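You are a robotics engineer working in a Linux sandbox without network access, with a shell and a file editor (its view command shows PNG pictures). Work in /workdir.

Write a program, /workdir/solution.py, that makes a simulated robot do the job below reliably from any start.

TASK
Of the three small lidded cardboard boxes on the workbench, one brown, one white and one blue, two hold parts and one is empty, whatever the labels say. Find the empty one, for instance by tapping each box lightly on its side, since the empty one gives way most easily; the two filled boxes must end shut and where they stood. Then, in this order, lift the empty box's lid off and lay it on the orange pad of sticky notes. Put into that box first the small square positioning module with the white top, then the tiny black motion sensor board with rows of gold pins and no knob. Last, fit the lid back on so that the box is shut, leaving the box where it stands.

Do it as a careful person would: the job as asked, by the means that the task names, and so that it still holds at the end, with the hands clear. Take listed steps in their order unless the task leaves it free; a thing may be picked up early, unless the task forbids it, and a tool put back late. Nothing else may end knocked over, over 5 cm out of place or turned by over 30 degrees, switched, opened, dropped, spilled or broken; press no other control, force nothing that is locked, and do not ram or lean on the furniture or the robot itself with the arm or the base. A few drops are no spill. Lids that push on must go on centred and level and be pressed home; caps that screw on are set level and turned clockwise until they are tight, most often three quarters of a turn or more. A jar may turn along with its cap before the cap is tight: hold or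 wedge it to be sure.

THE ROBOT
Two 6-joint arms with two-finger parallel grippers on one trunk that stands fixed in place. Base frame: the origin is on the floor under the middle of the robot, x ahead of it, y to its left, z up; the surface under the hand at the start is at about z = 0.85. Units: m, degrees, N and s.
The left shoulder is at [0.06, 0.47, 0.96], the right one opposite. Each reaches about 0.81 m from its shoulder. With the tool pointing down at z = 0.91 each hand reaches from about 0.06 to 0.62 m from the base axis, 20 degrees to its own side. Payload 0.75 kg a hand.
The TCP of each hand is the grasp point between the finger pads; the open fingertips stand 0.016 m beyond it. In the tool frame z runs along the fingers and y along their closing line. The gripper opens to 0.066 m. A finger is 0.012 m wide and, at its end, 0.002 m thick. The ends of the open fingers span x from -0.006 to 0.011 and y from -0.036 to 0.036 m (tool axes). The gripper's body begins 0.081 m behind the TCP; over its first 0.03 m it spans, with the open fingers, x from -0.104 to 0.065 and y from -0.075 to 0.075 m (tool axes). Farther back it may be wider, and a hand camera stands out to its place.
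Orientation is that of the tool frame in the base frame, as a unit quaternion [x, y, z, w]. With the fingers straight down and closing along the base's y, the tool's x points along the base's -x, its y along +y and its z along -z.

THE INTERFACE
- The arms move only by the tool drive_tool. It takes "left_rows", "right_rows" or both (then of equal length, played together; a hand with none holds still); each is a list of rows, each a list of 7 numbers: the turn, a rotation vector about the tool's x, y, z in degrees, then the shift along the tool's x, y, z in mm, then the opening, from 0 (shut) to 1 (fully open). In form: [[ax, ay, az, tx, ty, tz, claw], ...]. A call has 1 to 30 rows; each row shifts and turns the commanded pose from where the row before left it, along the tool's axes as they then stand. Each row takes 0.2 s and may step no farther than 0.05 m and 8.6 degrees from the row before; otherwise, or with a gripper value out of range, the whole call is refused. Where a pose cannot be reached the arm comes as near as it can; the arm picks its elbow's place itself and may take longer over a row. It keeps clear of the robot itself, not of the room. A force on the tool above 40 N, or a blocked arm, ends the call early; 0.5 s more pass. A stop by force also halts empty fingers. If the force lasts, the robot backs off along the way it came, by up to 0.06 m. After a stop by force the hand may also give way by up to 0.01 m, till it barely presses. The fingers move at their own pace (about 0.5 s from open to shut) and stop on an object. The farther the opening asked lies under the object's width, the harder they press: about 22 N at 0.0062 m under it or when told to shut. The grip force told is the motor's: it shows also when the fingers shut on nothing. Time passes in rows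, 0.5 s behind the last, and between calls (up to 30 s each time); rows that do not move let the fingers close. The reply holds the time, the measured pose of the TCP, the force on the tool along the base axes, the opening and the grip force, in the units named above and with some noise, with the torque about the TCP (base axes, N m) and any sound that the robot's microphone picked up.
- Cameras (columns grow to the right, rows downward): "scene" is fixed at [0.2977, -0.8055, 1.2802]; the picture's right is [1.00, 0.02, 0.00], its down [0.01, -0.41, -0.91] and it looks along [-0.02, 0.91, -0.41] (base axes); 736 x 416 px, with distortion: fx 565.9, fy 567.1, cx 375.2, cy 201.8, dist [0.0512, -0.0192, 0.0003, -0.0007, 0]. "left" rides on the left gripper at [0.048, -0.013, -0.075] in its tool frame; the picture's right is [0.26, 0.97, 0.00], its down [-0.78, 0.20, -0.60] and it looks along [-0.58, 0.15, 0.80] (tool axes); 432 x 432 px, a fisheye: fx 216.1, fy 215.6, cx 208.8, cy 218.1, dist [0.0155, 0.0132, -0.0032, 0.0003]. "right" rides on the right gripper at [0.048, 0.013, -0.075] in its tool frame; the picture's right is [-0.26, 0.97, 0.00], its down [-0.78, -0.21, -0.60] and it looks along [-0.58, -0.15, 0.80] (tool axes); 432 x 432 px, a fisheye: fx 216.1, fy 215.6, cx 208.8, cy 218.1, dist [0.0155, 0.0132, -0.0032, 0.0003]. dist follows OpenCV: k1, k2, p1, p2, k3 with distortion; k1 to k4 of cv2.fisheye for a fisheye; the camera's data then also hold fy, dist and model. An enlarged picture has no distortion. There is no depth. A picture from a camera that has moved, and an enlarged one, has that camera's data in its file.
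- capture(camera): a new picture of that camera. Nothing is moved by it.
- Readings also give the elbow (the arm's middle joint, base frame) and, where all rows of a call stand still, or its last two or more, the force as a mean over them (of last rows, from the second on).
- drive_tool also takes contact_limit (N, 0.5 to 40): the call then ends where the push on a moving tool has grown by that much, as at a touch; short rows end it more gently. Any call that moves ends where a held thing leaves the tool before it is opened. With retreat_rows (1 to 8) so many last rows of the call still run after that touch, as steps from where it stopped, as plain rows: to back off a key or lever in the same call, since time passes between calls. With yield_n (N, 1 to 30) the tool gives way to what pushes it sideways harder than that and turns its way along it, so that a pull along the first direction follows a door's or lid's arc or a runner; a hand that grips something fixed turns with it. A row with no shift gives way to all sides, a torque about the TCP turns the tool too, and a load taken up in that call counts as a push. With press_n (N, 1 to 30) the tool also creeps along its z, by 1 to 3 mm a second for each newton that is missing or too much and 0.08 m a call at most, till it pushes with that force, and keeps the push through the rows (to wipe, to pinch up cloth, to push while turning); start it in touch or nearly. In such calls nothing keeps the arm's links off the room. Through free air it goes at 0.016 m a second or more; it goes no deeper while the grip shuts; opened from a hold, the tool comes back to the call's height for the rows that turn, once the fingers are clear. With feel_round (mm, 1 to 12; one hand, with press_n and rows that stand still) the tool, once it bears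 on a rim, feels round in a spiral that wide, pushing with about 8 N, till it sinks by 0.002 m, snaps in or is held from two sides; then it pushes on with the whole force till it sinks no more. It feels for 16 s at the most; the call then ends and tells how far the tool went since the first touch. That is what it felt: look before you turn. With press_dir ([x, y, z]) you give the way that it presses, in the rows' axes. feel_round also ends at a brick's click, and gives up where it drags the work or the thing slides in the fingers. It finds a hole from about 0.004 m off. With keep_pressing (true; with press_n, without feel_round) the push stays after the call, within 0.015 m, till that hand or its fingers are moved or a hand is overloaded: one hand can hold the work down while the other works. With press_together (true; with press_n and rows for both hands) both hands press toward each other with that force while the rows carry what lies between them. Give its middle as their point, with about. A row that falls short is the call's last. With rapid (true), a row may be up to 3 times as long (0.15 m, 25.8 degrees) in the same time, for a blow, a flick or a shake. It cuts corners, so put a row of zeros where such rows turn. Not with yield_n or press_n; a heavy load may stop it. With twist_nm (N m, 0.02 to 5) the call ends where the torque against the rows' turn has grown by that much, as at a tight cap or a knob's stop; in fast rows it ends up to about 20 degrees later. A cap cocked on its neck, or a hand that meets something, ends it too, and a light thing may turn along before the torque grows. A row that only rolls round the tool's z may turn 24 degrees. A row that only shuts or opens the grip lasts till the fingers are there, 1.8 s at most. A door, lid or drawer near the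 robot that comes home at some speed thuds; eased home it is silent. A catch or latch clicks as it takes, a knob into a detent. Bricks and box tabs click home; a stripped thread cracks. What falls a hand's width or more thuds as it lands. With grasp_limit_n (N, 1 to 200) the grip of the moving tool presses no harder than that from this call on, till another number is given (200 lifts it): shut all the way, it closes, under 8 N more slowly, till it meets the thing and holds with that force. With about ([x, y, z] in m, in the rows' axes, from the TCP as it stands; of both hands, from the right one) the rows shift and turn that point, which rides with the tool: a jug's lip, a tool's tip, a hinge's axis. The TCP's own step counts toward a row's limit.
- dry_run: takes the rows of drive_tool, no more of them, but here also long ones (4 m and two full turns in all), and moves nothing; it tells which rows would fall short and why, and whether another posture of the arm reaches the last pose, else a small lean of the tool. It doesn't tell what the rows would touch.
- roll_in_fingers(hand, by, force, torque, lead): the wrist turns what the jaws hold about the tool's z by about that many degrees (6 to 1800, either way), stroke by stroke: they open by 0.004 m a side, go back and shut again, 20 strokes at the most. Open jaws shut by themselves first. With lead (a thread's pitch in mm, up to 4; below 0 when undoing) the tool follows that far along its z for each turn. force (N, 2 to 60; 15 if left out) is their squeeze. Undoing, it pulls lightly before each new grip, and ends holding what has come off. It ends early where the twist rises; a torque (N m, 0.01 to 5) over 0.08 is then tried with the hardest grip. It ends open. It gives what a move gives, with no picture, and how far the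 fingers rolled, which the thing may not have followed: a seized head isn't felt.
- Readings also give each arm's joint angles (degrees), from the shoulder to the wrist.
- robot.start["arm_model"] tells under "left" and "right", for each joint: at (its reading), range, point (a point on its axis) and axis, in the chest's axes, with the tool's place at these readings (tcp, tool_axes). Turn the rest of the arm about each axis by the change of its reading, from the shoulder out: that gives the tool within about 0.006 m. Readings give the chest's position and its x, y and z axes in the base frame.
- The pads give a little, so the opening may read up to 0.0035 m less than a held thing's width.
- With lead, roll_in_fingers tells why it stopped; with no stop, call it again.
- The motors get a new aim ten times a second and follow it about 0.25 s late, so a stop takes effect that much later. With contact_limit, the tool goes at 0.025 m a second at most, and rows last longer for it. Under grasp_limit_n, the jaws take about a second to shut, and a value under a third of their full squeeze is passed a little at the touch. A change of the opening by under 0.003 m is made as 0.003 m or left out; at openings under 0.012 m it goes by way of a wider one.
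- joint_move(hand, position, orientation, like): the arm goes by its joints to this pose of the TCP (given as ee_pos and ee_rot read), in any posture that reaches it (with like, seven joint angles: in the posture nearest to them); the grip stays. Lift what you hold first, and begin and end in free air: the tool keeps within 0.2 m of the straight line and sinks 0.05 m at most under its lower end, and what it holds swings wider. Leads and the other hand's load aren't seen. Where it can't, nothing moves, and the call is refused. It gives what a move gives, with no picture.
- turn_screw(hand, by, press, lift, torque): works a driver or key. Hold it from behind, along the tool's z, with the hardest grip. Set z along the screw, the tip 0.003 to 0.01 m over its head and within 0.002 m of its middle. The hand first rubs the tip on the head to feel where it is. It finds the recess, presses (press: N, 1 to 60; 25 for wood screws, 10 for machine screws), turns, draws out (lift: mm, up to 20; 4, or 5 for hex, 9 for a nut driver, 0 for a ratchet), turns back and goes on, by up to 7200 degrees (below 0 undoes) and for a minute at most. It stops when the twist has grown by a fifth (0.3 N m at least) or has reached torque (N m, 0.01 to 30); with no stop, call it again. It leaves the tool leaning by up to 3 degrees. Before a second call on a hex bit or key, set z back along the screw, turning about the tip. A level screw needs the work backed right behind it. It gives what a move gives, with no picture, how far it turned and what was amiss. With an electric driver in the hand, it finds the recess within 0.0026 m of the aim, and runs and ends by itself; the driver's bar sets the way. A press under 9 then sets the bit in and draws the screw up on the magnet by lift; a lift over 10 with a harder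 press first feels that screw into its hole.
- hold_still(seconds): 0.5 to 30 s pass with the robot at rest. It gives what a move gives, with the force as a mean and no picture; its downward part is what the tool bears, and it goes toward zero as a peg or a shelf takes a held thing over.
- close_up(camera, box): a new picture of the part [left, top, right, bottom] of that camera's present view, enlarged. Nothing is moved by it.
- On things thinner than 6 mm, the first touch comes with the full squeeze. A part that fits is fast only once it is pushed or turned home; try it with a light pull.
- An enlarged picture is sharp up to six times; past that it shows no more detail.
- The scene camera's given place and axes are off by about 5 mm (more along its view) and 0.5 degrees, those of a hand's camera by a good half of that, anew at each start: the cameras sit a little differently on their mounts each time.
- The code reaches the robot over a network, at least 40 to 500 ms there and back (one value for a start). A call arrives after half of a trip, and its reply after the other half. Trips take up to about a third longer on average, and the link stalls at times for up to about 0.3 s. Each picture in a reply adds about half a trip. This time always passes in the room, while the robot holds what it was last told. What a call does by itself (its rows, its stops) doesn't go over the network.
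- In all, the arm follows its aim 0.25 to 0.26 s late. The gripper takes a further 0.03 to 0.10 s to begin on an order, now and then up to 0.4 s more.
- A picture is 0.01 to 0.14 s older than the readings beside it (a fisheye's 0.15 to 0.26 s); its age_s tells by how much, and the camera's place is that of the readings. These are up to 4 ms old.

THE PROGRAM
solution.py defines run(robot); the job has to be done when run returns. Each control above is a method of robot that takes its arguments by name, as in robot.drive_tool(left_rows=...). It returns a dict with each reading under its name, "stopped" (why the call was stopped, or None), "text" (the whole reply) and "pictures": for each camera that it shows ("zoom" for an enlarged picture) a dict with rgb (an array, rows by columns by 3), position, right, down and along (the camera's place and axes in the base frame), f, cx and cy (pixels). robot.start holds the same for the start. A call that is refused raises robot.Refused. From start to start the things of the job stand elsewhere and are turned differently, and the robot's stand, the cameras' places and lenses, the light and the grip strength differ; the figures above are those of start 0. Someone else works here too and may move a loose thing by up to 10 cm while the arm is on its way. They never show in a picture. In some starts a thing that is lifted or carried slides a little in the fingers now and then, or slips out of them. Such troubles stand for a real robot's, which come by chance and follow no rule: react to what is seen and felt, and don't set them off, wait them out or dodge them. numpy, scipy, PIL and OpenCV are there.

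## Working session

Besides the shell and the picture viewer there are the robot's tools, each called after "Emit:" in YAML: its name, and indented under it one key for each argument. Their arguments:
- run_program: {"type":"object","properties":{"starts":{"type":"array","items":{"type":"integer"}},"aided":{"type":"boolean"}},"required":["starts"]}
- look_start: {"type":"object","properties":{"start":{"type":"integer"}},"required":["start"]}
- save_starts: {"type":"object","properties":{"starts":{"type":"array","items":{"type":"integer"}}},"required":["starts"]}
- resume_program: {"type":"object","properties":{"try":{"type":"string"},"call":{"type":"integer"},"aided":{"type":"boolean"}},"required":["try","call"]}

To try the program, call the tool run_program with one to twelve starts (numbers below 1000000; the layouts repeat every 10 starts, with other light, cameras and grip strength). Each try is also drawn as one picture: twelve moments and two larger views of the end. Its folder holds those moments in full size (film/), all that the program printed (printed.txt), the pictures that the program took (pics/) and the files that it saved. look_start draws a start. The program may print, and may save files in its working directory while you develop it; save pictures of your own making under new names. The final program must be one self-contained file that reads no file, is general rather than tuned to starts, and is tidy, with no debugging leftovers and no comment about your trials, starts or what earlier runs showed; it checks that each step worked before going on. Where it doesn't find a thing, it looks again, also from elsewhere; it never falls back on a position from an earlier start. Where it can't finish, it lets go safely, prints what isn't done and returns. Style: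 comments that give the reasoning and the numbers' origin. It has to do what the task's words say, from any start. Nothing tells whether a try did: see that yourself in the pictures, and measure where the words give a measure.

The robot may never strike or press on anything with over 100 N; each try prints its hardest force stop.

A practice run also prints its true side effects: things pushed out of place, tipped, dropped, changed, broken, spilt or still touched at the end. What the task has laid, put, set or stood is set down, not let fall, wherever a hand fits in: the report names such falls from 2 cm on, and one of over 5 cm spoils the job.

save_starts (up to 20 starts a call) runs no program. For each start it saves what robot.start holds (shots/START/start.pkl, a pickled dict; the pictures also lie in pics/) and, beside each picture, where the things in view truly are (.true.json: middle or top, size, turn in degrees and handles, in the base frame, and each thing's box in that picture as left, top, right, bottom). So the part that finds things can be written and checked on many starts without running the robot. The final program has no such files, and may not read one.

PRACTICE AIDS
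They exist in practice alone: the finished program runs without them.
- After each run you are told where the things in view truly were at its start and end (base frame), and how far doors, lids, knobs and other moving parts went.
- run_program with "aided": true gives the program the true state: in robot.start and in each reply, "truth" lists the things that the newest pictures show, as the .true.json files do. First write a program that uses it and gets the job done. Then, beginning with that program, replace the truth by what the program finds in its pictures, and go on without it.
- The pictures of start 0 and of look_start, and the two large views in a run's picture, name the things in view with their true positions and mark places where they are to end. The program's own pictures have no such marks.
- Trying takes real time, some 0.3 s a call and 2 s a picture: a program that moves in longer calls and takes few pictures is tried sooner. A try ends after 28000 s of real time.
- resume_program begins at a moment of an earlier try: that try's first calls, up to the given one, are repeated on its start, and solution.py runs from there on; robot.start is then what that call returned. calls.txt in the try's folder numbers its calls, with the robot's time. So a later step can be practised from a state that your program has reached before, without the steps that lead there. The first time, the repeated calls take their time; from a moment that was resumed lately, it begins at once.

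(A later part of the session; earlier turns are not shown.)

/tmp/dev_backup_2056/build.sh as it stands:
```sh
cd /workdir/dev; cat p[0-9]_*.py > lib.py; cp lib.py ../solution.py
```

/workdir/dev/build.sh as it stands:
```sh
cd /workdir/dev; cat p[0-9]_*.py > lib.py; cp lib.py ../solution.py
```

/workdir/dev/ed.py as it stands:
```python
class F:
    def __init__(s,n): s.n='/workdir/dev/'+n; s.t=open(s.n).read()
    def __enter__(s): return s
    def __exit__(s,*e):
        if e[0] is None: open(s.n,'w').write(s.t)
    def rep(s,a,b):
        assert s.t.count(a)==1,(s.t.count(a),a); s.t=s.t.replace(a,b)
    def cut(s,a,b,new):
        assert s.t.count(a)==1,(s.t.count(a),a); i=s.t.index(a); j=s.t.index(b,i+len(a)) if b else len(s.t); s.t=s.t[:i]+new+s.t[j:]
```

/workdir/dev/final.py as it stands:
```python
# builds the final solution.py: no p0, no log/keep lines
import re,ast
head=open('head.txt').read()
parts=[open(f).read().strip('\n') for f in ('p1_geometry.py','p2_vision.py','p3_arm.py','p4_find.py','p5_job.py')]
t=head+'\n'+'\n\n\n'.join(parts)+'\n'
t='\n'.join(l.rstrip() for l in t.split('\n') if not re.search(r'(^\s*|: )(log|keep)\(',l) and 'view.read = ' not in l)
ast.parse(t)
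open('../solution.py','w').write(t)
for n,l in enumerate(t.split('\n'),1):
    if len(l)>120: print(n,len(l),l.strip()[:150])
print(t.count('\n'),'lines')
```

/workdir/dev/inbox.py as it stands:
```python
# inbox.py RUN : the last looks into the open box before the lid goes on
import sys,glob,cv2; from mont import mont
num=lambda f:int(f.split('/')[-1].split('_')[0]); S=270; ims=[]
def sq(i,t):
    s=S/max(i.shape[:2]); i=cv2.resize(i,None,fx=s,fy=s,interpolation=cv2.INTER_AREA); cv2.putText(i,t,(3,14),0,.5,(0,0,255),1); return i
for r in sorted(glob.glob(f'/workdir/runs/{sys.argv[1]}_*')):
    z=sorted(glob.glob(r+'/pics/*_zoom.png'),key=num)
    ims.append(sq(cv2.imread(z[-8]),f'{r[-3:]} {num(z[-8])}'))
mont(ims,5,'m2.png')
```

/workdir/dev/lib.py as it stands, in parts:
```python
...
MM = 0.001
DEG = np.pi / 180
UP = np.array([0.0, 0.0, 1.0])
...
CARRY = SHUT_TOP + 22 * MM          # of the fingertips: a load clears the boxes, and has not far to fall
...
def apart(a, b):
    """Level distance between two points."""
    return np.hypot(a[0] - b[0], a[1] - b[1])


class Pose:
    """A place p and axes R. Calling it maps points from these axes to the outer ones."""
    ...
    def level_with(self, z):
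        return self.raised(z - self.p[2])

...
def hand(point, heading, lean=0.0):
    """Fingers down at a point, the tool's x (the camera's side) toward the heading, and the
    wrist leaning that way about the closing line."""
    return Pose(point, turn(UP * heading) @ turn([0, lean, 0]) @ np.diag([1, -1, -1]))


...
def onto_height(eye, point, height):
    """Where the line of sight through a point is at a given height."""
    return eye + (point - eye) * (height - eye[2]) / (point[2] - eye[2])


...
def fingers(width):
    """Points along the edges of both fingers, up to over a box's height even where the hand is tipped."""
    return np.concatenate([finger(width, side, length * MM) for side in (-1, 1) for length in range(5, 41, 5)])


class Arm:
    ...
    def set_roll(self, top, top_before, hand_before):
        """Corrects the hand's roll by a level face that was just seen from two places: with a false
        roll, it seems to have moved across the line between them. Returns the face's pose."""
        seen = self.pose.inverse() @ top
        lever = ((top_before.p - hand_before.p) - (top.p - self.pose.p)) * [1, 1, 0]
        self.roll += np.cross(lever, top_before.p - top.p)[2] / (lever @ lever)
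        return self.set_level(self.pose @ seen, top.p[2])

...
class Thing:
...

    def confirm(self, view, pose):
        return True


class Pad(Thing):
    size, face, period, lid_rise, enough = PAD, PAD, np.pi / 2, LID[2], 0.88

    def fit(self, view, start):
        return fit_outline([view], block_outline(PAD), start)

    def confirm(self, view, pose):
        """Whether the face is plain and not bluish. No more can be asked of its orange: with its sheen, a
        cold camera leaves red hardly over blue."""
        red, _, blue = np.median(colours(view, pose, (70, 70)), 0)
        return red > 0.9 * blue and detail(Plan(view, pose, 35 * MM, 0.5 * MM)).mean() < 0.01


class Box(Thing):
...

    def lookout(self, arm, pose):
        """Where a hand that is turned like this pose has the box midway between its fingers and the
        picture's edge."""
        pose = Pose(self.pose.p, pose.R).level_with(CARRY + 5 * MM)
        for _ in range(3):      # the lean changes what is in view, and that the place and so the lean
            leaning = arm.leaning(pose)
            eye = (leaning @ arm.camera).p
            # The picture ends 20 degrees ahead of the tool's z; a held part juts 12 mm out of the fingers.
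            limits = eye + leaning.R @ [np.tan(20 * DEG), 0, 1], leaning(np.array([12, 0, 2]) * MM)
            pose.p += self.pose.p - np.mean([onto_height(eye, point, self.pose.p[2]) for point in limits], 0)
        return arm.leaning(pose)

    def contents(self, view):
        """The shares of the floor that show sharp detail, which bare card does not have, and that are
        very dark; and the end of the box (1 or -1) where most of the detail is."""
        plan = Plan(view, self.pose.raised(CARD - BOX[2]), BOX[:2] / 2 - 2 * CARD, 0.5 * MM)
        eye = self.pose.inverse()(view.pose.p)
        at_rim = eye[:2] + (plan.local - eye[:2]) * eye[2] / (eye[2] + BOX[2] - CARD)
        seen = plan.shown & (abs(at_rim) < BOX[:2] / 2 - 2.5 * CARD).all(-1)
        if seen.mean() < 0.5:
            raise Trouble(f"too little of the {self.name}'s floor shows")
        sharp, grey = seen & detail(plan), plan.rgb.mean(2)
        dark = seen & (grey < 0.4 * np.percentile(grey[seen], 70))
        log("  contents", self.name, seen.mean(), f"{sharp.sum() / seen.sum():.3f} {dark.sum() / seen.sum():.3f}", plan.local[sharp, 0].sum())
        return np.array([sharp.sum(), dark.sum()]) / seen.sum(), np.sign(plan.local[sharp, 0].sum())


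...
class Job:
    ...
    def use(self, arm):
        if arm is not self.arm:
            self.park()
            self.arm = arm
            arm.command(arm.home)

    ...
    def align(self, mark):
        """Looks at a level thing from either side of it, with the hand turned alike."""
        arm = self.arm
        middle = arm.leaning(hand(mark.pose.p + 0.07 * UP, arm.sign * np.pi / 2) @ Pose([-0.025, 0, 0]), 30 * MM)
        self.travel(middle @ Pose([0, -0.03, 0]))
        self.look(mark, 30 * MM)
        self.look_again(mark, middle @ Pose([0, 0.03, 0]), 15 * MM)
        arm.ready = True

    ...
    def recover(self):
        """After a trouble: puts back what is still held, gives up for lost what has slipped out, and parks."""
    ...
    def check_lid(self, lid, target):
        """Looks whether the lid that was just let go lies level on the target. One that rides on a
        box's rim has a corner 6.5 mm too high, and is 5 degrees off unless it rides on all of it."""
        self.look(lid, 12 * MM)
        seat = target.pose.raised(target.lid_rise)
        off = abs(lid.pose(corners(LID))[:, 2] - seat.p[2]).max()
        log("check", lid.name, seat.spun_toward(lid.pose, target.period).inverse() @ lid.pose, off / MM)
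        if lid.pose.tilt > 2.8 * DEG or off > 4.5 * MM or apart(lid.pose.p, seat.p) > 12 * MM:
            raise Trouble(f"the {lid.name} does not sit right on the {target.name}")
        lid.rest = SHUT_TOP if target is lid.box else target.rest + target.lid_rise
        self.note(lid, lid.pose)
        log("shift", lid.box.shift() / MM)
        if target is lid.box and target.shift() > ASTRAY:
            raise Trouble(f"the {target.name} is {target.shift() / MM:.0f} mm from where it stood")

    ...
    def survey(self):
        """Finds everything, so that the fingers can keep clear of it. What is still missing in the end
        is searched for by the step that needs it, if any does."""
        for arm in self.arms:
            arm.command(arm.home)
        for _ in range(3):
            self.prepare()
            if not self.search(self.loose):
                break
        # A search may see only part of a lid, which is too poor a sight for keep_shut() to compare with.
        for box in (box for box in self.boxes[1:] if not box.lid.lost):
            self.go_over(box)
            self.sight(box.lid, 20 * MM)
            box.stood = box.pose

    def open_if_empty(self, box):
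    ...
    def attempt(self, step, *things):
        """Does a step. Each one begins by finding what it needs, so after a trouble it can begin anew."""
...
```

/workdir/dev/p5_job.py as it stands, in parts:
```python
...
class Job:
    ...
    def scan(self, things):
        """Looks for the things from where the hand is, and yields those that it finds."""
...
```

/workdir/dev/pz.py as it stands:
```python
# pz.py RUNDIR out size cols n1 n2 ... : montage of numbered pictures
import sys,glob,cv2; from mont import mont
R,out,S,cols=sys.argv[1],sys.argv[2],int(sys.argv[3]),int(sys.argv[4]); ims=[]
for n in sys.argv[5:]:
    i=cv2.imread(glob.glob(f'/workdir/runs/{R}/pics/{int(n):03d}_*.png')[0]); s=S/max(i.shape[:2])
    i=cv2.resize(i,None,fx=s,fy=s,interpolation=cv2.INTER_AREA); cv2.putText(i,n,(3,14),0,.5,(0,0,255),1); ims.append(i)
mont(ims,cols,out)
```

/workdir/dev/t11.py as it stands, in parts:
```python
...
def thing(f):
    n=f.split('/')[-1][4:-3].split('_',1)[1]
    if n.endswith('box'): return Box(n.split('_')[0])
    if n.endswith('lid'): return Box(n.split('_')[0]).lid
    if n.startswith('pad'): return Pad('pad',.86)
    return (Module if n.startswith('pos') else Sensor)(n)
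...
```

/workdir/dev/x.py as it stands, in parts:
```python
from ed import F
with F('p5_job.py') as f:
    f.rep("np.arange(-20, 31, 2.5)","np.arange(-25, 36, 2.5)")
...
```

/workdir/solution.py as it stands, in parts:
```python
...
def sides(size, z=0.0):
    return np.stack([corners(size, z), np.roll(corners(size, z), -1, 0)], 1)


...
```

```bash
cd /workdir/dev && for f in p3_arm p4_find p5_job; do cp $f.py $f.085; done && python3 - <<'E'
from ed import F
with F('p4_find.py') as f:
    f.cut('''    def lookout(self, arm, pose):
''','''    def contents(self, view):''','')
    f.rep('''    def confirm(self, view, pose):
        return True
''','''    def confirm(self, view, pose):
        return True

    def lookout(self, arm, pose, height=CARRY + 5 * MM, spare=0.0):
        """Where a hand that is turned like this pose has it midway between the fingers and the picture's edge."""
        pose = Pose(self.pose.p, pose.R).level_with(height)
        for _ in range(3):      # the lean changes what is in view, and that the place and so the lean
            leaning = arm.leaning(pose, spare)
            eye = (leaning @ arm.camera).p
            # The picture ends 20 degrees ahead of the tool's z; a held part juts 12 mm out of the fingers.
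            limits = eye + leaning.R @ [np.tan(20 * DEG), 0, 1], leaning(np.array([12, 0, 2]) * MM)
            pose.p += self.pose.p - np.mean([onto_height(eye, point, self.pose.p[2]) for point in limits], 0)
        return arm.leaning(pose, spare)
''')
with F('p3_arm.py') as f:
    f.rep('''        self.roll += np.cross(lever, top_before.p - top.p)[2] / (lever @ lever)
''','''        roll = self.roll + np.cross(lever, top_before.p - top.p)[2] / (lever @ lever)
        if abs(roll) < 10 * DEG:        # the readings are up to 7 degrees off; much more comes of a false fit
            self.roll = roll
''')
with F('p5_job.py') as f:
    f.rep('''        middle = arm.leaning(hand(mark.pose.p + 0.07 * UP, arm.sign * np.pi / 2) @ Pose([-0.025, 0, 0]), 30 * MM)
''','''        middle = mark.lookout(arm, hand(mark.pose.p, arm.sign * np.pi / 2), mark.pose.p[2] + 0.07, 30 * MM)
''')
    f.rep('''            box.stood = box.pose
''','''            box.stood = None if box.lid.lost else box.pose
''')
    f.rep('''is 5 degrees off unless it rides on all of it."""
''','''is 5 degrees off unless it rides on all of it. The pad
        has no rim, so its limits also allow for the 4 degrees by which the wrist's play tips the camera."""
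''')
    f.rep('''        if lid.pose.tilt > 2.8 * DEG or off > 4.5 * MM or apart(lid.pose.p, seat.p) > 12 * MM:
''','''        leeway = 1 if target is lid.box else 2
        if lid.pose.tilt > leeway * 2.8 * DEG or off > leeway * 4.5 * MM or apart(lid.pose.p, seat.p) > 12 * MM:
''')
E
sh build.sh; diff p4_find.085 p4_find.py; cat > e_align.py <<'E'


def run(robot):
    job = Job(robot)
    job.attempt(job.survey)
    for arm in job.arms:
        if not arm.ready:
            print(arm.side, "not ready"); continue
        out = [f"first {arm.roll / DEG:.1f}"]
        job.use(arm)
        for mark in [t for t in job.loose if t.rest and not t.lost]:
            d = apart(mark.pose.p, arm.shoulder)
            if d > 0.68: continue
            keep_ = arm.level, arm.roll, arm.rise, mark.pose
            arm.roll = 0.0
            try:
                job.align(mark)
                out.append(f"{mark.name[:5]} d{d:.2f} lean{arm.pose.tilt / DEG:.0f}: {arm.roll / DEG:.1f}")
            except Trouble as t:
                out.append(f"{mark.name[:5]} d{d:.2f} TROUBLE {t}")
                job.recover()
            arm.level, arm.roll, arm.rise, mark.pose = keep_; mark.lost = False
        print(arm.side, "; ".join(out))
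    job.recover()
E
cat lib.py e_align.py > ../solution.py
```

```text
83a84,94
>     def lookout(self, arm, pose, height=CARRY + 5 * MM, spare=0.0):
>         """Where a hand that is turned like this pose has it midway between the fingers and the picture's edge."""
>         pose = Pose(self.pose.p, pose.R).level_with(height)
>         for _ in range(3):      # the lean changes what is in view, and that the place and so the lean
>             leaning = arm.leaning(pose, spare)
>             eye = (leaning @ arm.camera).p
>             # The picture ends 20 degrees ahead of the tool's z; a held part juts 12 mm out of the fingers.
>             limits = eye + leaning.R @ [np.tan(20 * DEG), 0, 1], leaning(np.array([12, 0, 2]) * MM)
>             pose.p += self.pose.p - np.mean([onto_height(eye, point, self.pose.p[2]) for point in limits], 0)
>         return arm.leaning(pose, spare)
> 
124,135d134
< 
<     def lookout(self, arm, pose):
<         """Where a hand that is turned like this pose has the box midway between its fingers and the
<         picture's edge."""
<         pose = Pose(self.pose.p, pose.R).level_with(CARRY + 5 * MM)
<         for _ in range(3):      # the lean changes what is in view, and that the place and so the lean
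<             leaning = arm.leaning(pose)
<             eye = (leaning @ arm.camera).p
<             # The picture ends 20 degrees ahead of the tool's z; a held part juts 12 mm out of the fingers.
<             limits = eye + leaning.R @ [np.tan(20 * DEG), 0, 1], leaning(np.array([12, 0, 2]) * MM)
<             pose.p += self.pose.p - np.mean([onto_height(eye, point, self.pose.p[2]) for point in limits], 0)
<         return arm.leaning(pose)
```

Emit:
run_program:
  starts: [295,301,291,292,293,290]

```text
start 295: the program ran to its end; ended at 223 s after 165 calls; force stops 0; side effects: none; picture: runs/087_start295/film.png
truly, at the start (base frame, m): box lid middle [0.38, -0.055, 0.869], turned -90.0 degrees; sticky notes middle [0.239, -0.156, 0.855], turned -21.0 degrees; positioning module middle [0.329, 0.006, 0.853], turned 70.0 degrees; parts box middle [0.38, -0.055, 0.861], turned -90.0 degrees; motion sensor board middle [0.421, -0.284, 0.856], turned -56.0 degrees; box lid middle [0.28, 0.105, 0.869], turned -90.0 degrees; parts box middle [0.28, 0.105, 0.861], turned -90.0 degrees; box lid middle [0.25, -0.055, 0.869], turned -90.0 degrees; parts box middle [0.25, -0.055, 0.861], turned -90.0 degrees; encoder knob middle [0.509, 0.019, 0.875], turned to 0.0 degrees (shut 0.0, open 360.0); black lead middle [0.499, -0.033, 0.864]; rotary encoder middle [0.513, 0.019, 0.859], turned -87.0 degrees; display module middle [0.513, 0.066, 0.854], turned -88.0 degrees; charger board middle [0.516, 0.04, 0.854], turned -89.0 degrees; red lead middle [0.503, 0.145, 0.865]; soldering iron middle [0.629, -0.425, 0.891], turned 0.0 degrees
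truly, at the end (base frame, m): box lid middle [0.38, -0.055, 0.869], turned -90.0 degrees; sticky notes middle [0.239, -0.156, 0.855], turned -21.0 degrees; positioning module middle [0.329, 0.006, 0.853], turned 70.0 degrees; parts box middle [0.38, -0.055, 0.861], turned -90.0 degrees; motion sensor board middle [0.421, -0.284, 0.856], turned -56.0 degrees; probe lead middle [0.542, 0.524, 0.857]; brass tip cleaner middle [0.56, -0.51, 0.863], turned -90.0 degrees; solder wire middle [0.538, -0.602, 0.876]; iron cord middle [0.551, -0.582, 0.857]; solder spool middle [0.57, -0.605, 0.888], turned to -0.0 degrees (shut 0.0, open 360.0); soldering iron middle [0.629, -0.425, 0.891], turned 0.0 degrees; solder reel stand middle [0.57, -0.605, 0.874], turned -90.0 degrees; probe lead middle [0.61, 0.495, 0.86]; box lid middle [0.28, 0.105, 0.869], turned -90.0 degrees; test probe middle [0.615, 0.365, 0.857], turned -90.0 degrees; parts box middle [0.28, 0.105, 0.861], turned -90.0 degrees
truly, parts that move: encoder knob turns from 0 (shut) to 360 (open) degrees: 0 at the start, 0 to 0 on the way, 0 at the end; servo tester switch turns from -12 (shut) to 12 (open) degrees: -12 at the start, -12 to -12 on the way, -12 at the end; servo tester dial turns from -90 (shut) to 90 (open) degrees: 0 at the start, 0 to 0 on the way, 0 at the end; solder spool turns from 0 (shut) to 360 (open) degrees: -0 at the start, -0 to -0 on the way, -0 at the end
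left first -1.8; white d0.62 lean25: -1.8; blue  d0.56 lean18: 3.1; brown d0.43 lean1: 3.1; pad o d0.66 lean34: 2.9
right first -6.8; white d0.52 lean11: -6.7; blue  d0.45 lean1: -5.5; brown d0.61 lean28: -5.2; pad o d0.35 lean0: -6.4

start 301: the program ran to its end; ended at 244 s after 171 calls; force stops 0; side effects: none; picture: runs/087_start301/film.png
truly, at the start (base frame, m): 
truly, at the end (base frame, m): box lid middle [0.38, 0.039, 0.869], turned -90.0 degrees; sticky notes middle [0.293, -0.118, 0.855], turned 144.0 degrees; positioning module middle [0.432, 0.132, 0.853], turned -139.0 degrees; parts box middle [0.38, 0.039, 0.861], turned -90.0 degrees; motion sensor board middle [0.378, -0.123, 0.856], turned 39.0 degrees; box lid middle [0.28, 0.199, 0.869], turned -90.0 degrees; parts box middle [0.28, 0.199, 0.861], turned -90.0 degrees; probe lead middle [0.542, 0.474, 0.857]; brass tip cleaner middle [0.56, -0.56, 0.863], turned -90.0 degrees; soldering iron middle [0.629, -0.475, 0.891], turned 0.0 degrees; iron cord middle [0.552, -0.632, 0.857]; probe lead middle [0.61, 0.445, 0.86]; solder spool middle [0.57, -0.655, 0.888], turned to -0.0 degrees (shut 0.0, open 360.0); solder reel stand middle [0.57, -0.655, 0.874], turned -90.0 degrees; test probe middle [0.615, 0.315, 0.857], turned -90.0 degrees; header board middle [0.63, -0.345, 0.858], turned -90.0 degrees
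truly, parts that move: encoder knob turns from 0 (shut) to 360 (open) degrees: 0 at the start, 0 to 0 on the way, 0 at the end; meter dial turns from -60 (shut) to 60 (open) degrees: -60 at the start, -60 to -60 on the way, -60 at the end; solder spool turns from 0 (shut) to 360 (open) degrees: -0 at the start, -0 to -0 on the way, -0 at the end; plus contact spring slides from 0 (shut) to 2 (open) mm: -0 at the start, -0 to -0 on the way, -0 at the end; servo tester switch turns from -12 (shut) to 12 (open) degrees: -12 at the start, -12 to -12 on the way, -12 at the end; servo tester dial turns from -90 (shut) to 90 (open) degrees: 0 at the start, 0 to 0 on the way, 0 at the end
left first -0.7; white d0.54 lean15: 1.8; blue  d0.47 lean3: 0.7; brown d0.35 lean1: 0.1; pad o d0.64 lean30: 0.5
right first -5.0; white d0.60 lean23: -4.8; blue  d0.54 lean13: -5.2; pad o d0.42 lean0: -4.6

start 291: the program ran to its end; ended at 324 s after 187 calls; force stops 0; side effects: none; picture: runs/087_start291/film.png
truly, at the start (base frame, m): 
truly, at the end (base frame, m): box lid middle [0.38, 0.039, 0.869], turned -90.0 degrees; sticky notes middle [0.293, -0.118, 0.855], turned 144.0 degrees; positioning module middle [0.432, 0.132, 0.853], turned -139.0 degrees; parts box middle [0.38, 0.039, 0.861], turned -90.0 degrees; motion sensor board middle [0.378, -0.123, 0.856], turned 39.0 degrees; box lid middle [0.28, 0.199, 0.869], turned -90.0 degrees; parts box middle [0.28, 0.199, 0.861], turned -90.0 degrees; probe lead middle [0.542, 0.474, 0.857]; brass tip cleaner middle [0.56, -0.56, 0.863], turned -90.0 degrees; soldering iron middle [0.629, -0.475, 0.891], turned 0.0 degrees; iron cord middle [0.552, -0.632, 0.857]; probe lead middle [0.61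, 0.445, 0.86]; solder spool middle [0.57, -0.655, 0.888], turned to -0.0 degrees (shut 0.0, open 360.0); solder reel stand middle [0.57, -0.655, 0.874], turned -90.0 degrees; test probe middle [0.615, 0.315, 0.857], turned -90.0 degrees; header board middle [0.63, -0.345, 0.858], turned -90.0 degrees
truly, parts that move: encoder knob turns from 0 (shut) to 360 (open) degrees: 0 at the start, 0 to 0 on the way, 0 at the end; meter dial turns from -60 (shut) to 60 (open) degrees: -60 at the start, -60 to -60 on the way, -60 at the end; plus contact spring slides from 0 (shut) to 2 (open) mm: -0 at the start, -0 to -0 on the way, -0 at the end; servo tester switch turns from -12 (shut) to 12 (open) degrees: -12 at the start, -12 to -12 on the way, -12 at the end; servo tester dial turns from -90 (shut) to 90 (open) degrees: 0 at the start, 0 to 0 on the way, 0 at the end; solder spool turns from 0 (shut) to 360 (open) degrees: -0 at the start, -0 to -0 on the way, -0 at the end
left first 1.8; white d0.54 lean15: 1.4; blue  d0.47 lean2: 0.2; brown d0.35 lean1: 0.4; pad o d0.64 lean32: 0.3
right first -4.6; white d0.60 lean24: -4.4; blue  d0.54 lean14: -4.4; pad o d0.41 lean0: -4.6

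start 292: the program ran to its end; ended at 283 s after 183 calls; force stops 0; side effects: none; picture: runs/087_start292/film.png
truly, at the start (base frame, m): box lid middle [0.38, -0.039, 0.869], turned -90.0 degrees; sticky notes middle [0.312, -0.309, 0.855], turned 141.0 degrees; positioning module middle [0.434, -0.06, 0.853], turned 85.0 degrees; parts box middle [0.38, -0.039, 0.861], turned -90.0 degrees; motion sensor board middle [0.426, -0.271, 0.856], turned 142.0 degrees; probe lead middle [0.542, 0.524, 0.857]; probe lead middle [0.61, 0.495, 0.86]; test probe middle [0.615, 0.365, 0.857], turned -90.0 degrees; servo plug middle [0.573, -0.186, 0.853], turned 0.0 degrees; soldering iron middle [0.629, -0.425, 0.891], turned 0.0 degrees; box lid middle [0.25, -0.039, 0.869], turned -90.0 degrees; meter dial middle [0.69, 0.55, 0.89], turned to -60.0 degrees (shut -60.0, open 60.0); test probe middle [0.665, 0.365, 0.857], turned -90.0 degrees; parts box middle [0.25, -0.039, 0.861], turned -90.0 degrees; header board middle [0.63, -0.295, 0.858], turned -90.0 degrees; brass tip cleaner middle [0.56, -0.51, 0.863], turned -90.0 degrees
truly, at the end (base frame, m): box lid middle [0.38, -0.039, 0.869], turned -90.0 degrees; sticky notes middle [0.312, -0.309, 0.855], turned 141.0 degrees; positioning module middle [0.434, -0.06, 0.853], turned 85.0 degrees; parts box middle [0.38, -0.039, 0.861], turned -90.0 degrees; motion sensor board middle [0.426, -0.271, 0.856], turned 142.0 degrees; probe lead middle [0.542, 0.524, 0.857]; brass tip cleaner middle [0.56, -0.51, 0.863], turned -90.0 degrees; solder wire middle [0.538, -0.602, 0.876]; iron cord middle [0.552, -0.582, 0.857]; solder spool middle [0.57, -0.605, 0.888], turned to -0.0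 degrees (shut 0.0, open 360.0); box lid middle [0.28, 0.121, 0.869], turned -90.0 degrees; soldering iron middle [0.629, -0.425, 0.891], turned 0.0 degrees; parts box middle [0.28, 0.121, 0.861], turned -90.0 degrees; solder reel stand middle [0.57, -0.605, 0.874], turned -90.0 degrees; probe lead middle [0.61, 0.495, 0.86]; test probe middle [0.615, 0.365, 0.857], turned -90.0 degrees
truly, parts that move: meter dial turns from -60 (shut) to 60 (open) degrees: -60 at the start, -60 to -60 on the way, -60 at the end; solder spool turns from 0 (shut) to 360 (open) degrees: -0 at the start, -0 to -0 on the way, -0 at the end; servo tester switch turns from -12 (shut) to 12 (open) degrees: -12 at the start, -12 to -12 on the way, -12 at the end; servo tester dial turns from -90 (shut) to 90 (open) degrees: 0 at the start, 0 to 0 on the way, 0 at the end; encoder knob turns from 0 (shut) to 360 (open) degrees: 0 at the start, 0 to 0 on the way, 0 at the end
left first -2.3; white d0.60 lean22: -2.4; blue  d0.55 lean14: -2.2; brown d0.42 lean1: -3.7
right first -2.3; white d0.54 lean11: -2.8; blue  d0.46 lean1: -2.2; brown d0.62 lean27: -1.1; pad o d0.30 lean1: -0.9

start 293: the program ran to its end; ended at 196 s after 125 calls; force stops 0; side effects: none; picture: runs/087_start293/film.png
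truly, at the start (base frame, m): box lid middle [0.38, 0.044, 0.869], turned -90.0 degrees; sticky notes middle [0.256, -0.132, 0.855], turned -22.0 degrees; positioning module middle [0.328, 0.102, 0.853], turned 42.0 degrees; parts box middle [0.38, 0.044, 0.861], turned -90.0 degrees; motion sensor board middle [0.392, -0.116, 0.856], turned -65.0 degrees; box lid middle [0.25, 0.044, 0.869], turned -90.0 degrees; parts box middle [0.25, 0.044, 0.861], turned -90.0 degrees; box lid middle [0.28, 0.204, 0.869], turned -90.0 degrees; parts box middle [0.28, 0.204, 0.861], turned -90.0 degrees; black lead middle [0.499, -0.083, 0.864]; red lead middle [0.503, 0.095, 0.865]; encoder knob middle [0.509, -0.031, 0.875], turned to 0.0 degrees (shut 0.0, open 360.0); rotary encoder middle [0.513, -0.031, 0.859], turned -87.0 degrees; display module middle [0.513, 0.016, 0.854], turned -88.0 degrees; protective film middle [0.513, 0.012, 0.86], turned -88.0 degrees; charger board middle [0.516, -0.01, 0.854], turned -89.0 degrees
truly, at the end (base frame, m): box lid middle [0.38, 0.044, 0.869], turned -90.0 degrees; sticky notes middle [0.256, -0.132, 0.855], turned -22.0 degrees; positioning module middle [0.328, 0.102, 0.853], turned 42.0 degrees; parts box middle [0.38, 0.044, 0.861], turned -90.0 degrees; motion sensor board middle [0.392, -0.116, 0.856], turned -65.0 degrees; box lid middle [0.28, 0.204, 0.869], turned -90.0 degrees; parts box middle [0.28, 0.204, 0.861], turned -90.0 degrees; probe lead middle [0.542, 0.474, 0.857]; brass tip cleaner middle [0.56, -0.56, 0.863], turned -90.0 degrees; solder wire middle [0.538, -0.652, 0.876]; soldering iron middle [0.629, -0.475, 0.891], turned 0.0 degrees; iron cord middle [0.551, -0.632, 0.857]; solder spool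 middle [0.57, -0.655, 0.888], turned to -0.0 degrees (shut 0.0, open 360.0); solder reel stand middle [0.57, -0.655, 0.874], turned -90.0 degrees; test probe middle [0.615, 0.315, 0.857], turned -90.0 degrees; header board middle [0.63, -0.345, 0.858], turned -90.0 degrees
truly, parts that move: encoder knob turns from 0 (shut) to 360 (open) degrees: 0 at the start, 0 to 0 on the way, 0 at the end; solder spool turns from 0 (shut) to 360 (open) degrees: -0 at the start, -0 to -0 on the way, -0 at the end
left first 0.9; white d0.54 lean14: 1.2; blue  d0.47 lean4: -0.1; brown d0.34 lean0: 0.6; pad o d0.64 lean32: -0.0
right first -2.4; white d0.60 lean26: -2.4; blue  d0.55 lean15: -2.2; pad o d0.39 lean0: -1.9

start 290: the program ran to its end; ended at 197 s after 137 calls; force stops 0; side effects: none; picture: runs/087_start290/film.png
truly, at the start (base frame, m): box lid middle [0.43, -0.017, 0.869], turned -90.0 degrees; sticky notes middle [0.384, -0.257, 0.855], turned 122.0 degrees; positioning module middle [0.415, 0.071, 0.853], turned 20.0 degrees; parts box middle [0.43, -0.017, 0.861], turned -90.0 degrees; motion sensor board middle [0.426, -0.13, 0.856], turned 70.0 degrees; box lid middle [0.3, -0.017, 0.869], turned -90.0 degrees; box lid middle [0.33, 0.143, 0.869], turned -90.0 degrees; parts box middle [0.3, -0.017, 0.861], turned -90.0 degrees; parts box middle [0.33, 0.143, 0.861], turned -90.0 degrees; black lead middle [0.549, -0.033, 0.864]; servo plug middle [0.623, -0.186, 0.853], turned 0.0 degrees; encoder knob middle [0.559, 0.019, 0.875], turned to 0.0 degrees (shut 0.0, open 360.0); red lead middle [0.553, 0.145, 0.865]; servo lead middle [0.611, -0.068, 0.856]; display module middle [0.563, 0.066, 0.854], turned -88.0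 degrees; rotary encoder middle [0.563, 0.019, 0.859], turned -87.0 degrees
truly, at the end (base frame, m): box lid middle [0.43, -0.017, 0.869], turned -90.0 degrees; sticky notes middle [0.384, -0.257, 0.855], turned 122.0 degrees; positioning module middle [0.415, 0.071, 0.853], turned 20.0 degrees; parts box middle [0.43, -0.017, 0.861], turned -90.0 degrees; motion sensor board middle [0.426, -0.13, 0.856], turned 70.0 degrees; box lid middle [0.33, 0.143, 0.869], turned -90.0 degrees; parts box middle [0.33, 0.143, 0.861], turned -90.0 degrees; probe lead middle [0.592, 0.524, 0.857]; solder wire middle [0.588, -0.602, 0.876]; brass tip cleaner middle [0.61, -0.51, 0.863], turned -90.0 degrees; iron cord middle [0.601, -0.582, 0.857]; solder spool middle [0.62, -0.605, 0.888], turned to -0.0 degrees (shut 0.0, open 360.0); soldering iron middle [0.679, -0.425, 0.891], turned 0.0 degrees; solder reel stand middle [0.62, -0.605, 0.874], turned -90.0 degrees; probe lead middle [0.66, 0.495, 0.86]
truly, parts that move: encoder knob turns from 0 (shut) to 360 (open) degrees: 0 at the start, 0 to 0 on the way, 0 at the end; servo tester switch turns from -12 (shut) to 12 (open) degrees: -12 at the start, -12 to -12 on the way, -12 at the end; solder spool turns from 0 (shut) to 360 (open) degrees: -0 at the start, -0 to -0 on the way, -0 at the end; servo tester dial turns from -90 (shut) to 90 (open) degrees: 0 at the start, 0 to 0 on the way, 0 at the end
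left first -1.0; white d0.61 lean28: -1.2; blue  d0.55 lean17: -0.7; brown d0.43 lean1: -1.7
right first 0.0; white d0.58 lean21: -0.0; blue  d0.51 lean9: 1.2; brown d0.67 lean36: 0.6; pad o d0.40 lean0: 2.2
```

```bash
cd /workdir/dev && diff p5_job.085 p5_job.py; diff p3_arm.085 p3_arm.py; grep -n "def prepare" -A16 p5_job.py; ls ../runs | tail -7
```

```text
174c174
<         middle = arm.leaning(hand(mark.pose.p + 0.07 * UP, arm.sign * np.pi / 2) @ Pose([-0.025, 0, 0]), 30 * MM)
---
>         middle = mark.lookout(arm, hand(mark.pose.p, arm.sign * np.pi / 2), mark.pose.p[2] + 0.07, 30 * MM)
396c396,397
<         box's rim has a corner 6.5 mm too high, and is 5 degrees off unless it rides on all of it."""
---
>         box's rim has a corner 6.5 mm too high, and is 5 degrees off unless it rides on all of it. The pad
>         has no rim, so its limits also allow for the 4 degrees by which the wrist's play tips the camera."""
401c402,403
<         if lid.pose.tilt > 2.8 * DEG or off > 4.5 * MM or apart(lid.pose.p, seat.p) > 12 * MM:
---
>         leeway = 1 if target is lid.box else 2
>         if lid.pose.tilt > leeway * 2.8 * DEG or off > leeway * 4.5 * MM or apart(lid.pose.p, seat.p) > 12 * MM:
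463c465
<             box.stood = box.pose
---
>             box.stood = None if box.lid.lost else box.pose
283c283,285
<         self.roll += np.cross(lever, top_before.p - top.p)[2] / (lever @ lever)
---
>         roll = self.roll + np.cross(lever, top_before.p - top.p)[2] / (lever @ lever)
>         if abs(roll) < 10 * DEG:        # the readings are up to 7 degrees off; much more comes of a false fit
>             self.roll = roll
157:    def prepare(self):
158-        """Calibrates each arm: its camera on its fingers, and its frame on a lid or the pad."""
159-        for arm in (arm for arm in self.arms if not arm.ready):
160-            self.use(arm)
161-            calibrated = arm.calibrate_camera()
162-            log("calibrated", arm.side, calibrated, (arm.camera.p + PINCH - arm.mount.p) / MM)
163-            stations = self.stations(AHEAD, STATIONS[:2])
164-            for pose in (pose for owner, pose in stations if owner is arm and not arm.ready):
165-                self.travel(pose)
166-                calibrated = calibrated or arm.calibrate_camera()
167-                mark = calibrated and next(self.scan([thing for thing in self.loose if thing.rest]), None)
168-                if mark:
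169-                    self.align(mark)
170-
171-    def align(self, mark):
172-        """Looks at a level thing from either side of it, with the hand turned alike."""
173-        arm = self.arm
086_start301
087_start290
087_start291
087_start292
087_start293
087_start295
087_start301
```

```bash
cd /workdir/dev && python3 - <<'E'
from ed import F
with F('p5_job.py') as f:
    f.rep('''        """Calibrates each arm: its camera on its fingers, and its frame on a lid or the pad."""
''','''        """Calibrates each arm: its camera on its fingers, and its frame on the pad or a lid. The white
        lid comes last, since its label gives no second outline and its top merges with its sides."""
''')
    f.rep("self.scan([thing for thing in self.loose if thing.rest])","self.scan([thing for thing in self.loose[::-1] if thing.rest])")
    f.rep("has no rim, so its limits also allow for the 4 degrees by which the wrist's play tips the camera.",
          "has no rim, so its limits can allow for the readings' error, which changes by 4 degrees between poses.")
E
sh build.sh; python3 final.py; cp ../solution.py final_088.py; diff final_085.py final_088.py; python3 inbox.py 086; python3 pad.py 086
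```

```text
1569 lines
608c608,610
<         self.roll += np.cross(lever, top_before.p - top.p)[2] / (lever @ lever)
---
>         roll = self.roll + np.cross(lever, top_before.p - top.p)[2] / (lever @ lever)
>         if abs(roll) < 10 * DEG:        # the readings are up to 7 degrees off; much more comes of a false fit
>             self.roll = roll
691a694,704
>     def lookout(self, arm, pose, height=CARRY + 5 * MM, spare=0.0):
>         """Where a hand that is turned like this pose has it midway between the fingers and the picture's edge."""
>         pose = Pose(self.pose.p, pose.R).level_with(height)
>         for _ in range(3):      # the lean changes what is in view, and that the place and so the lean
>             leaning = arm.leaning(pose, spare)
>             eye = (leaning @ arm.camera).p
>             # The picture ends 20 degrees ahead of the tool's z; a held part juts 12 mm out of the fingers.
>             limits = eye + leaning.R @ [np.tan(20 * DEG), 0, 1], leaning(np.array([12, 0, 2]) * MM)
>             pose.p += self.pose.p - np.mean([onto_height(eye, point, self.pose.p[2]) for point in limits], 0)
>         return arm.leaning(pose, spare)
> 
733,744d745
<     def lookout(self, arm, pose):
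<         """Where a hand that is turned like this pose has the box midway between its fingers and the
<         picture's edge."""
<         pose = Pose(self.pose.p, pose.R).level_with(CARRY + 5 * MM)
<         for _ in range(3):      # the lean changes what is in view, and that the place and so the lean
<             leaning = arm.leaning(pose)
<             eye = (leaning @ arm.camera).p
<             # The picture ends 20 degrees ahead of the tool's z; a held part juts 12 mm out of the fingers.
<             limits = eye + leaning.R @ [np.tan(20 * DEG), 0, 1], leaning(np.array([12, 0, 2]) * MM)
<             pose.p += self.pose.p - np.mean([onto_height(eye, point, self.pose.p[2]) for point in limits], 0)
<         return arm.leaning(pose)
< 
1151c1152,1153
<         """Calibrates each arm: its camera on its fingers, and its frame on a lid or the pad."""
---
>         """Calibrates each arm: its camera on its fingers, and its frame on the pad or a lid. The white
>         lid comes last, since its label gives no second outline and its top merges with its sides."""
1159c1161
<                 mark = calibrated and next(self.scan([thing for thing in self.loose if thing.rest]), None)
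---
>                 mark = calibrated and next(self.scan([thing for thing in self.loose[::-1] if thing.rest]), None)
1166c1168
<         middle = arm.leaning(hand(mark.pose.p + 0.07 * UP, arm.sign * np.pi / 2) @ Pose([-0.025, 0, 0]), 30 * MM)
---
>         middle = mark.lookout(arm, hand(mark.pose.p, arm.sign * np.pi / 2), mark.pose.p[2] + 0.07, 30 * MM)
1383c1385,1386
<         box's rim has a corner 6.5 mm too high, and is 5 degrees off unless it rides on all of it."""
---
>         box's rim has a corner 6.5 mm too high, and is 5 degrees off unless it rides on all of it. The pad
>         has no rim, so its limits can allow for the readings' error, which changes by 4 degrees between poses."""
1387c1390,1391
<         if lid.pose.tilt > 2.8 * DEG or off > 4.5 * MM or apart(lid.pose.p, seat.p) > 12 * MM:
---
>         leeway = 1 if target is lid.box else 2
>         if lid.pose.tilt > leeway * 2.8 * DEG or off > leeway * 4.5 * MM or apart(lid.pose.p, seat.p) > 12 * MM:
1448c1452
<             box.stood = box.pose
---
>             box.stood = None if box.lid.lost else box.pose
```

View /workdir/dev/m2.png

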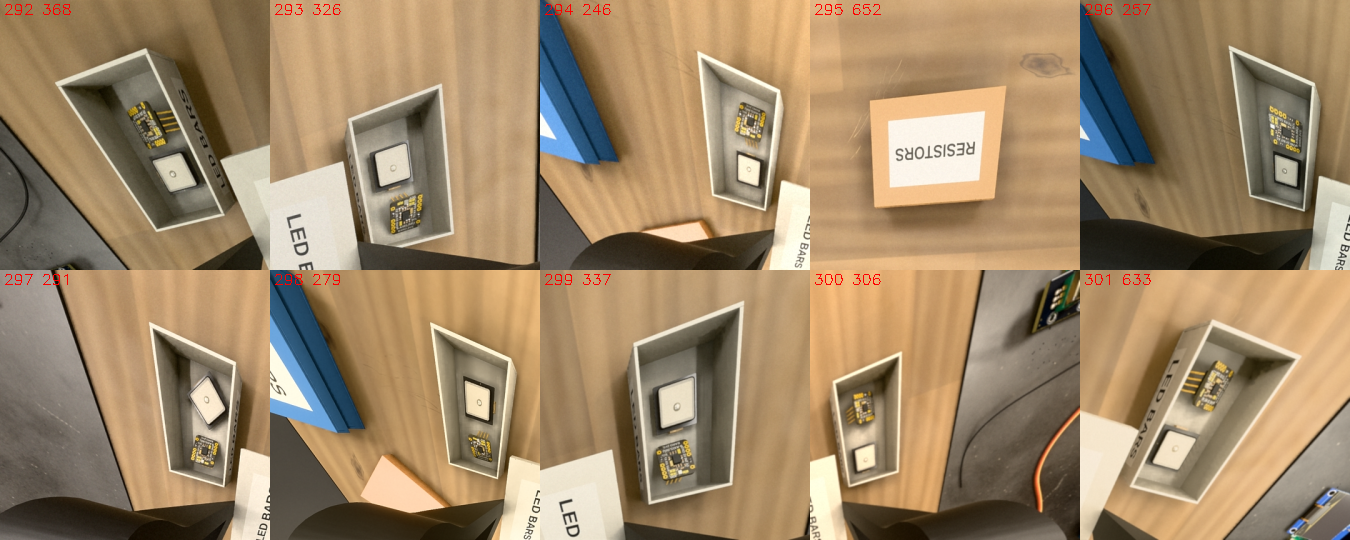

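View /workdir/dev/m1.png

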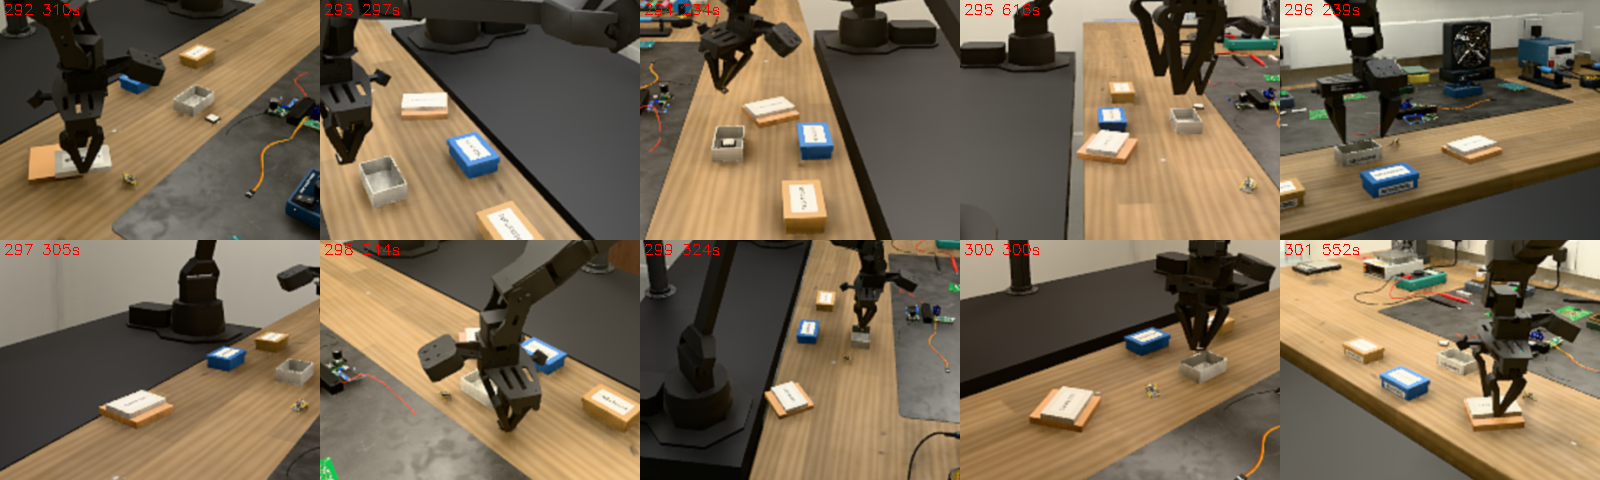

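```bash
cd /workdir/dev && python3 pz.py 086_start295 m3.png 300 3 580 607 611; cmp ../solution.py final_088.py && echo same
```

```text
same
```

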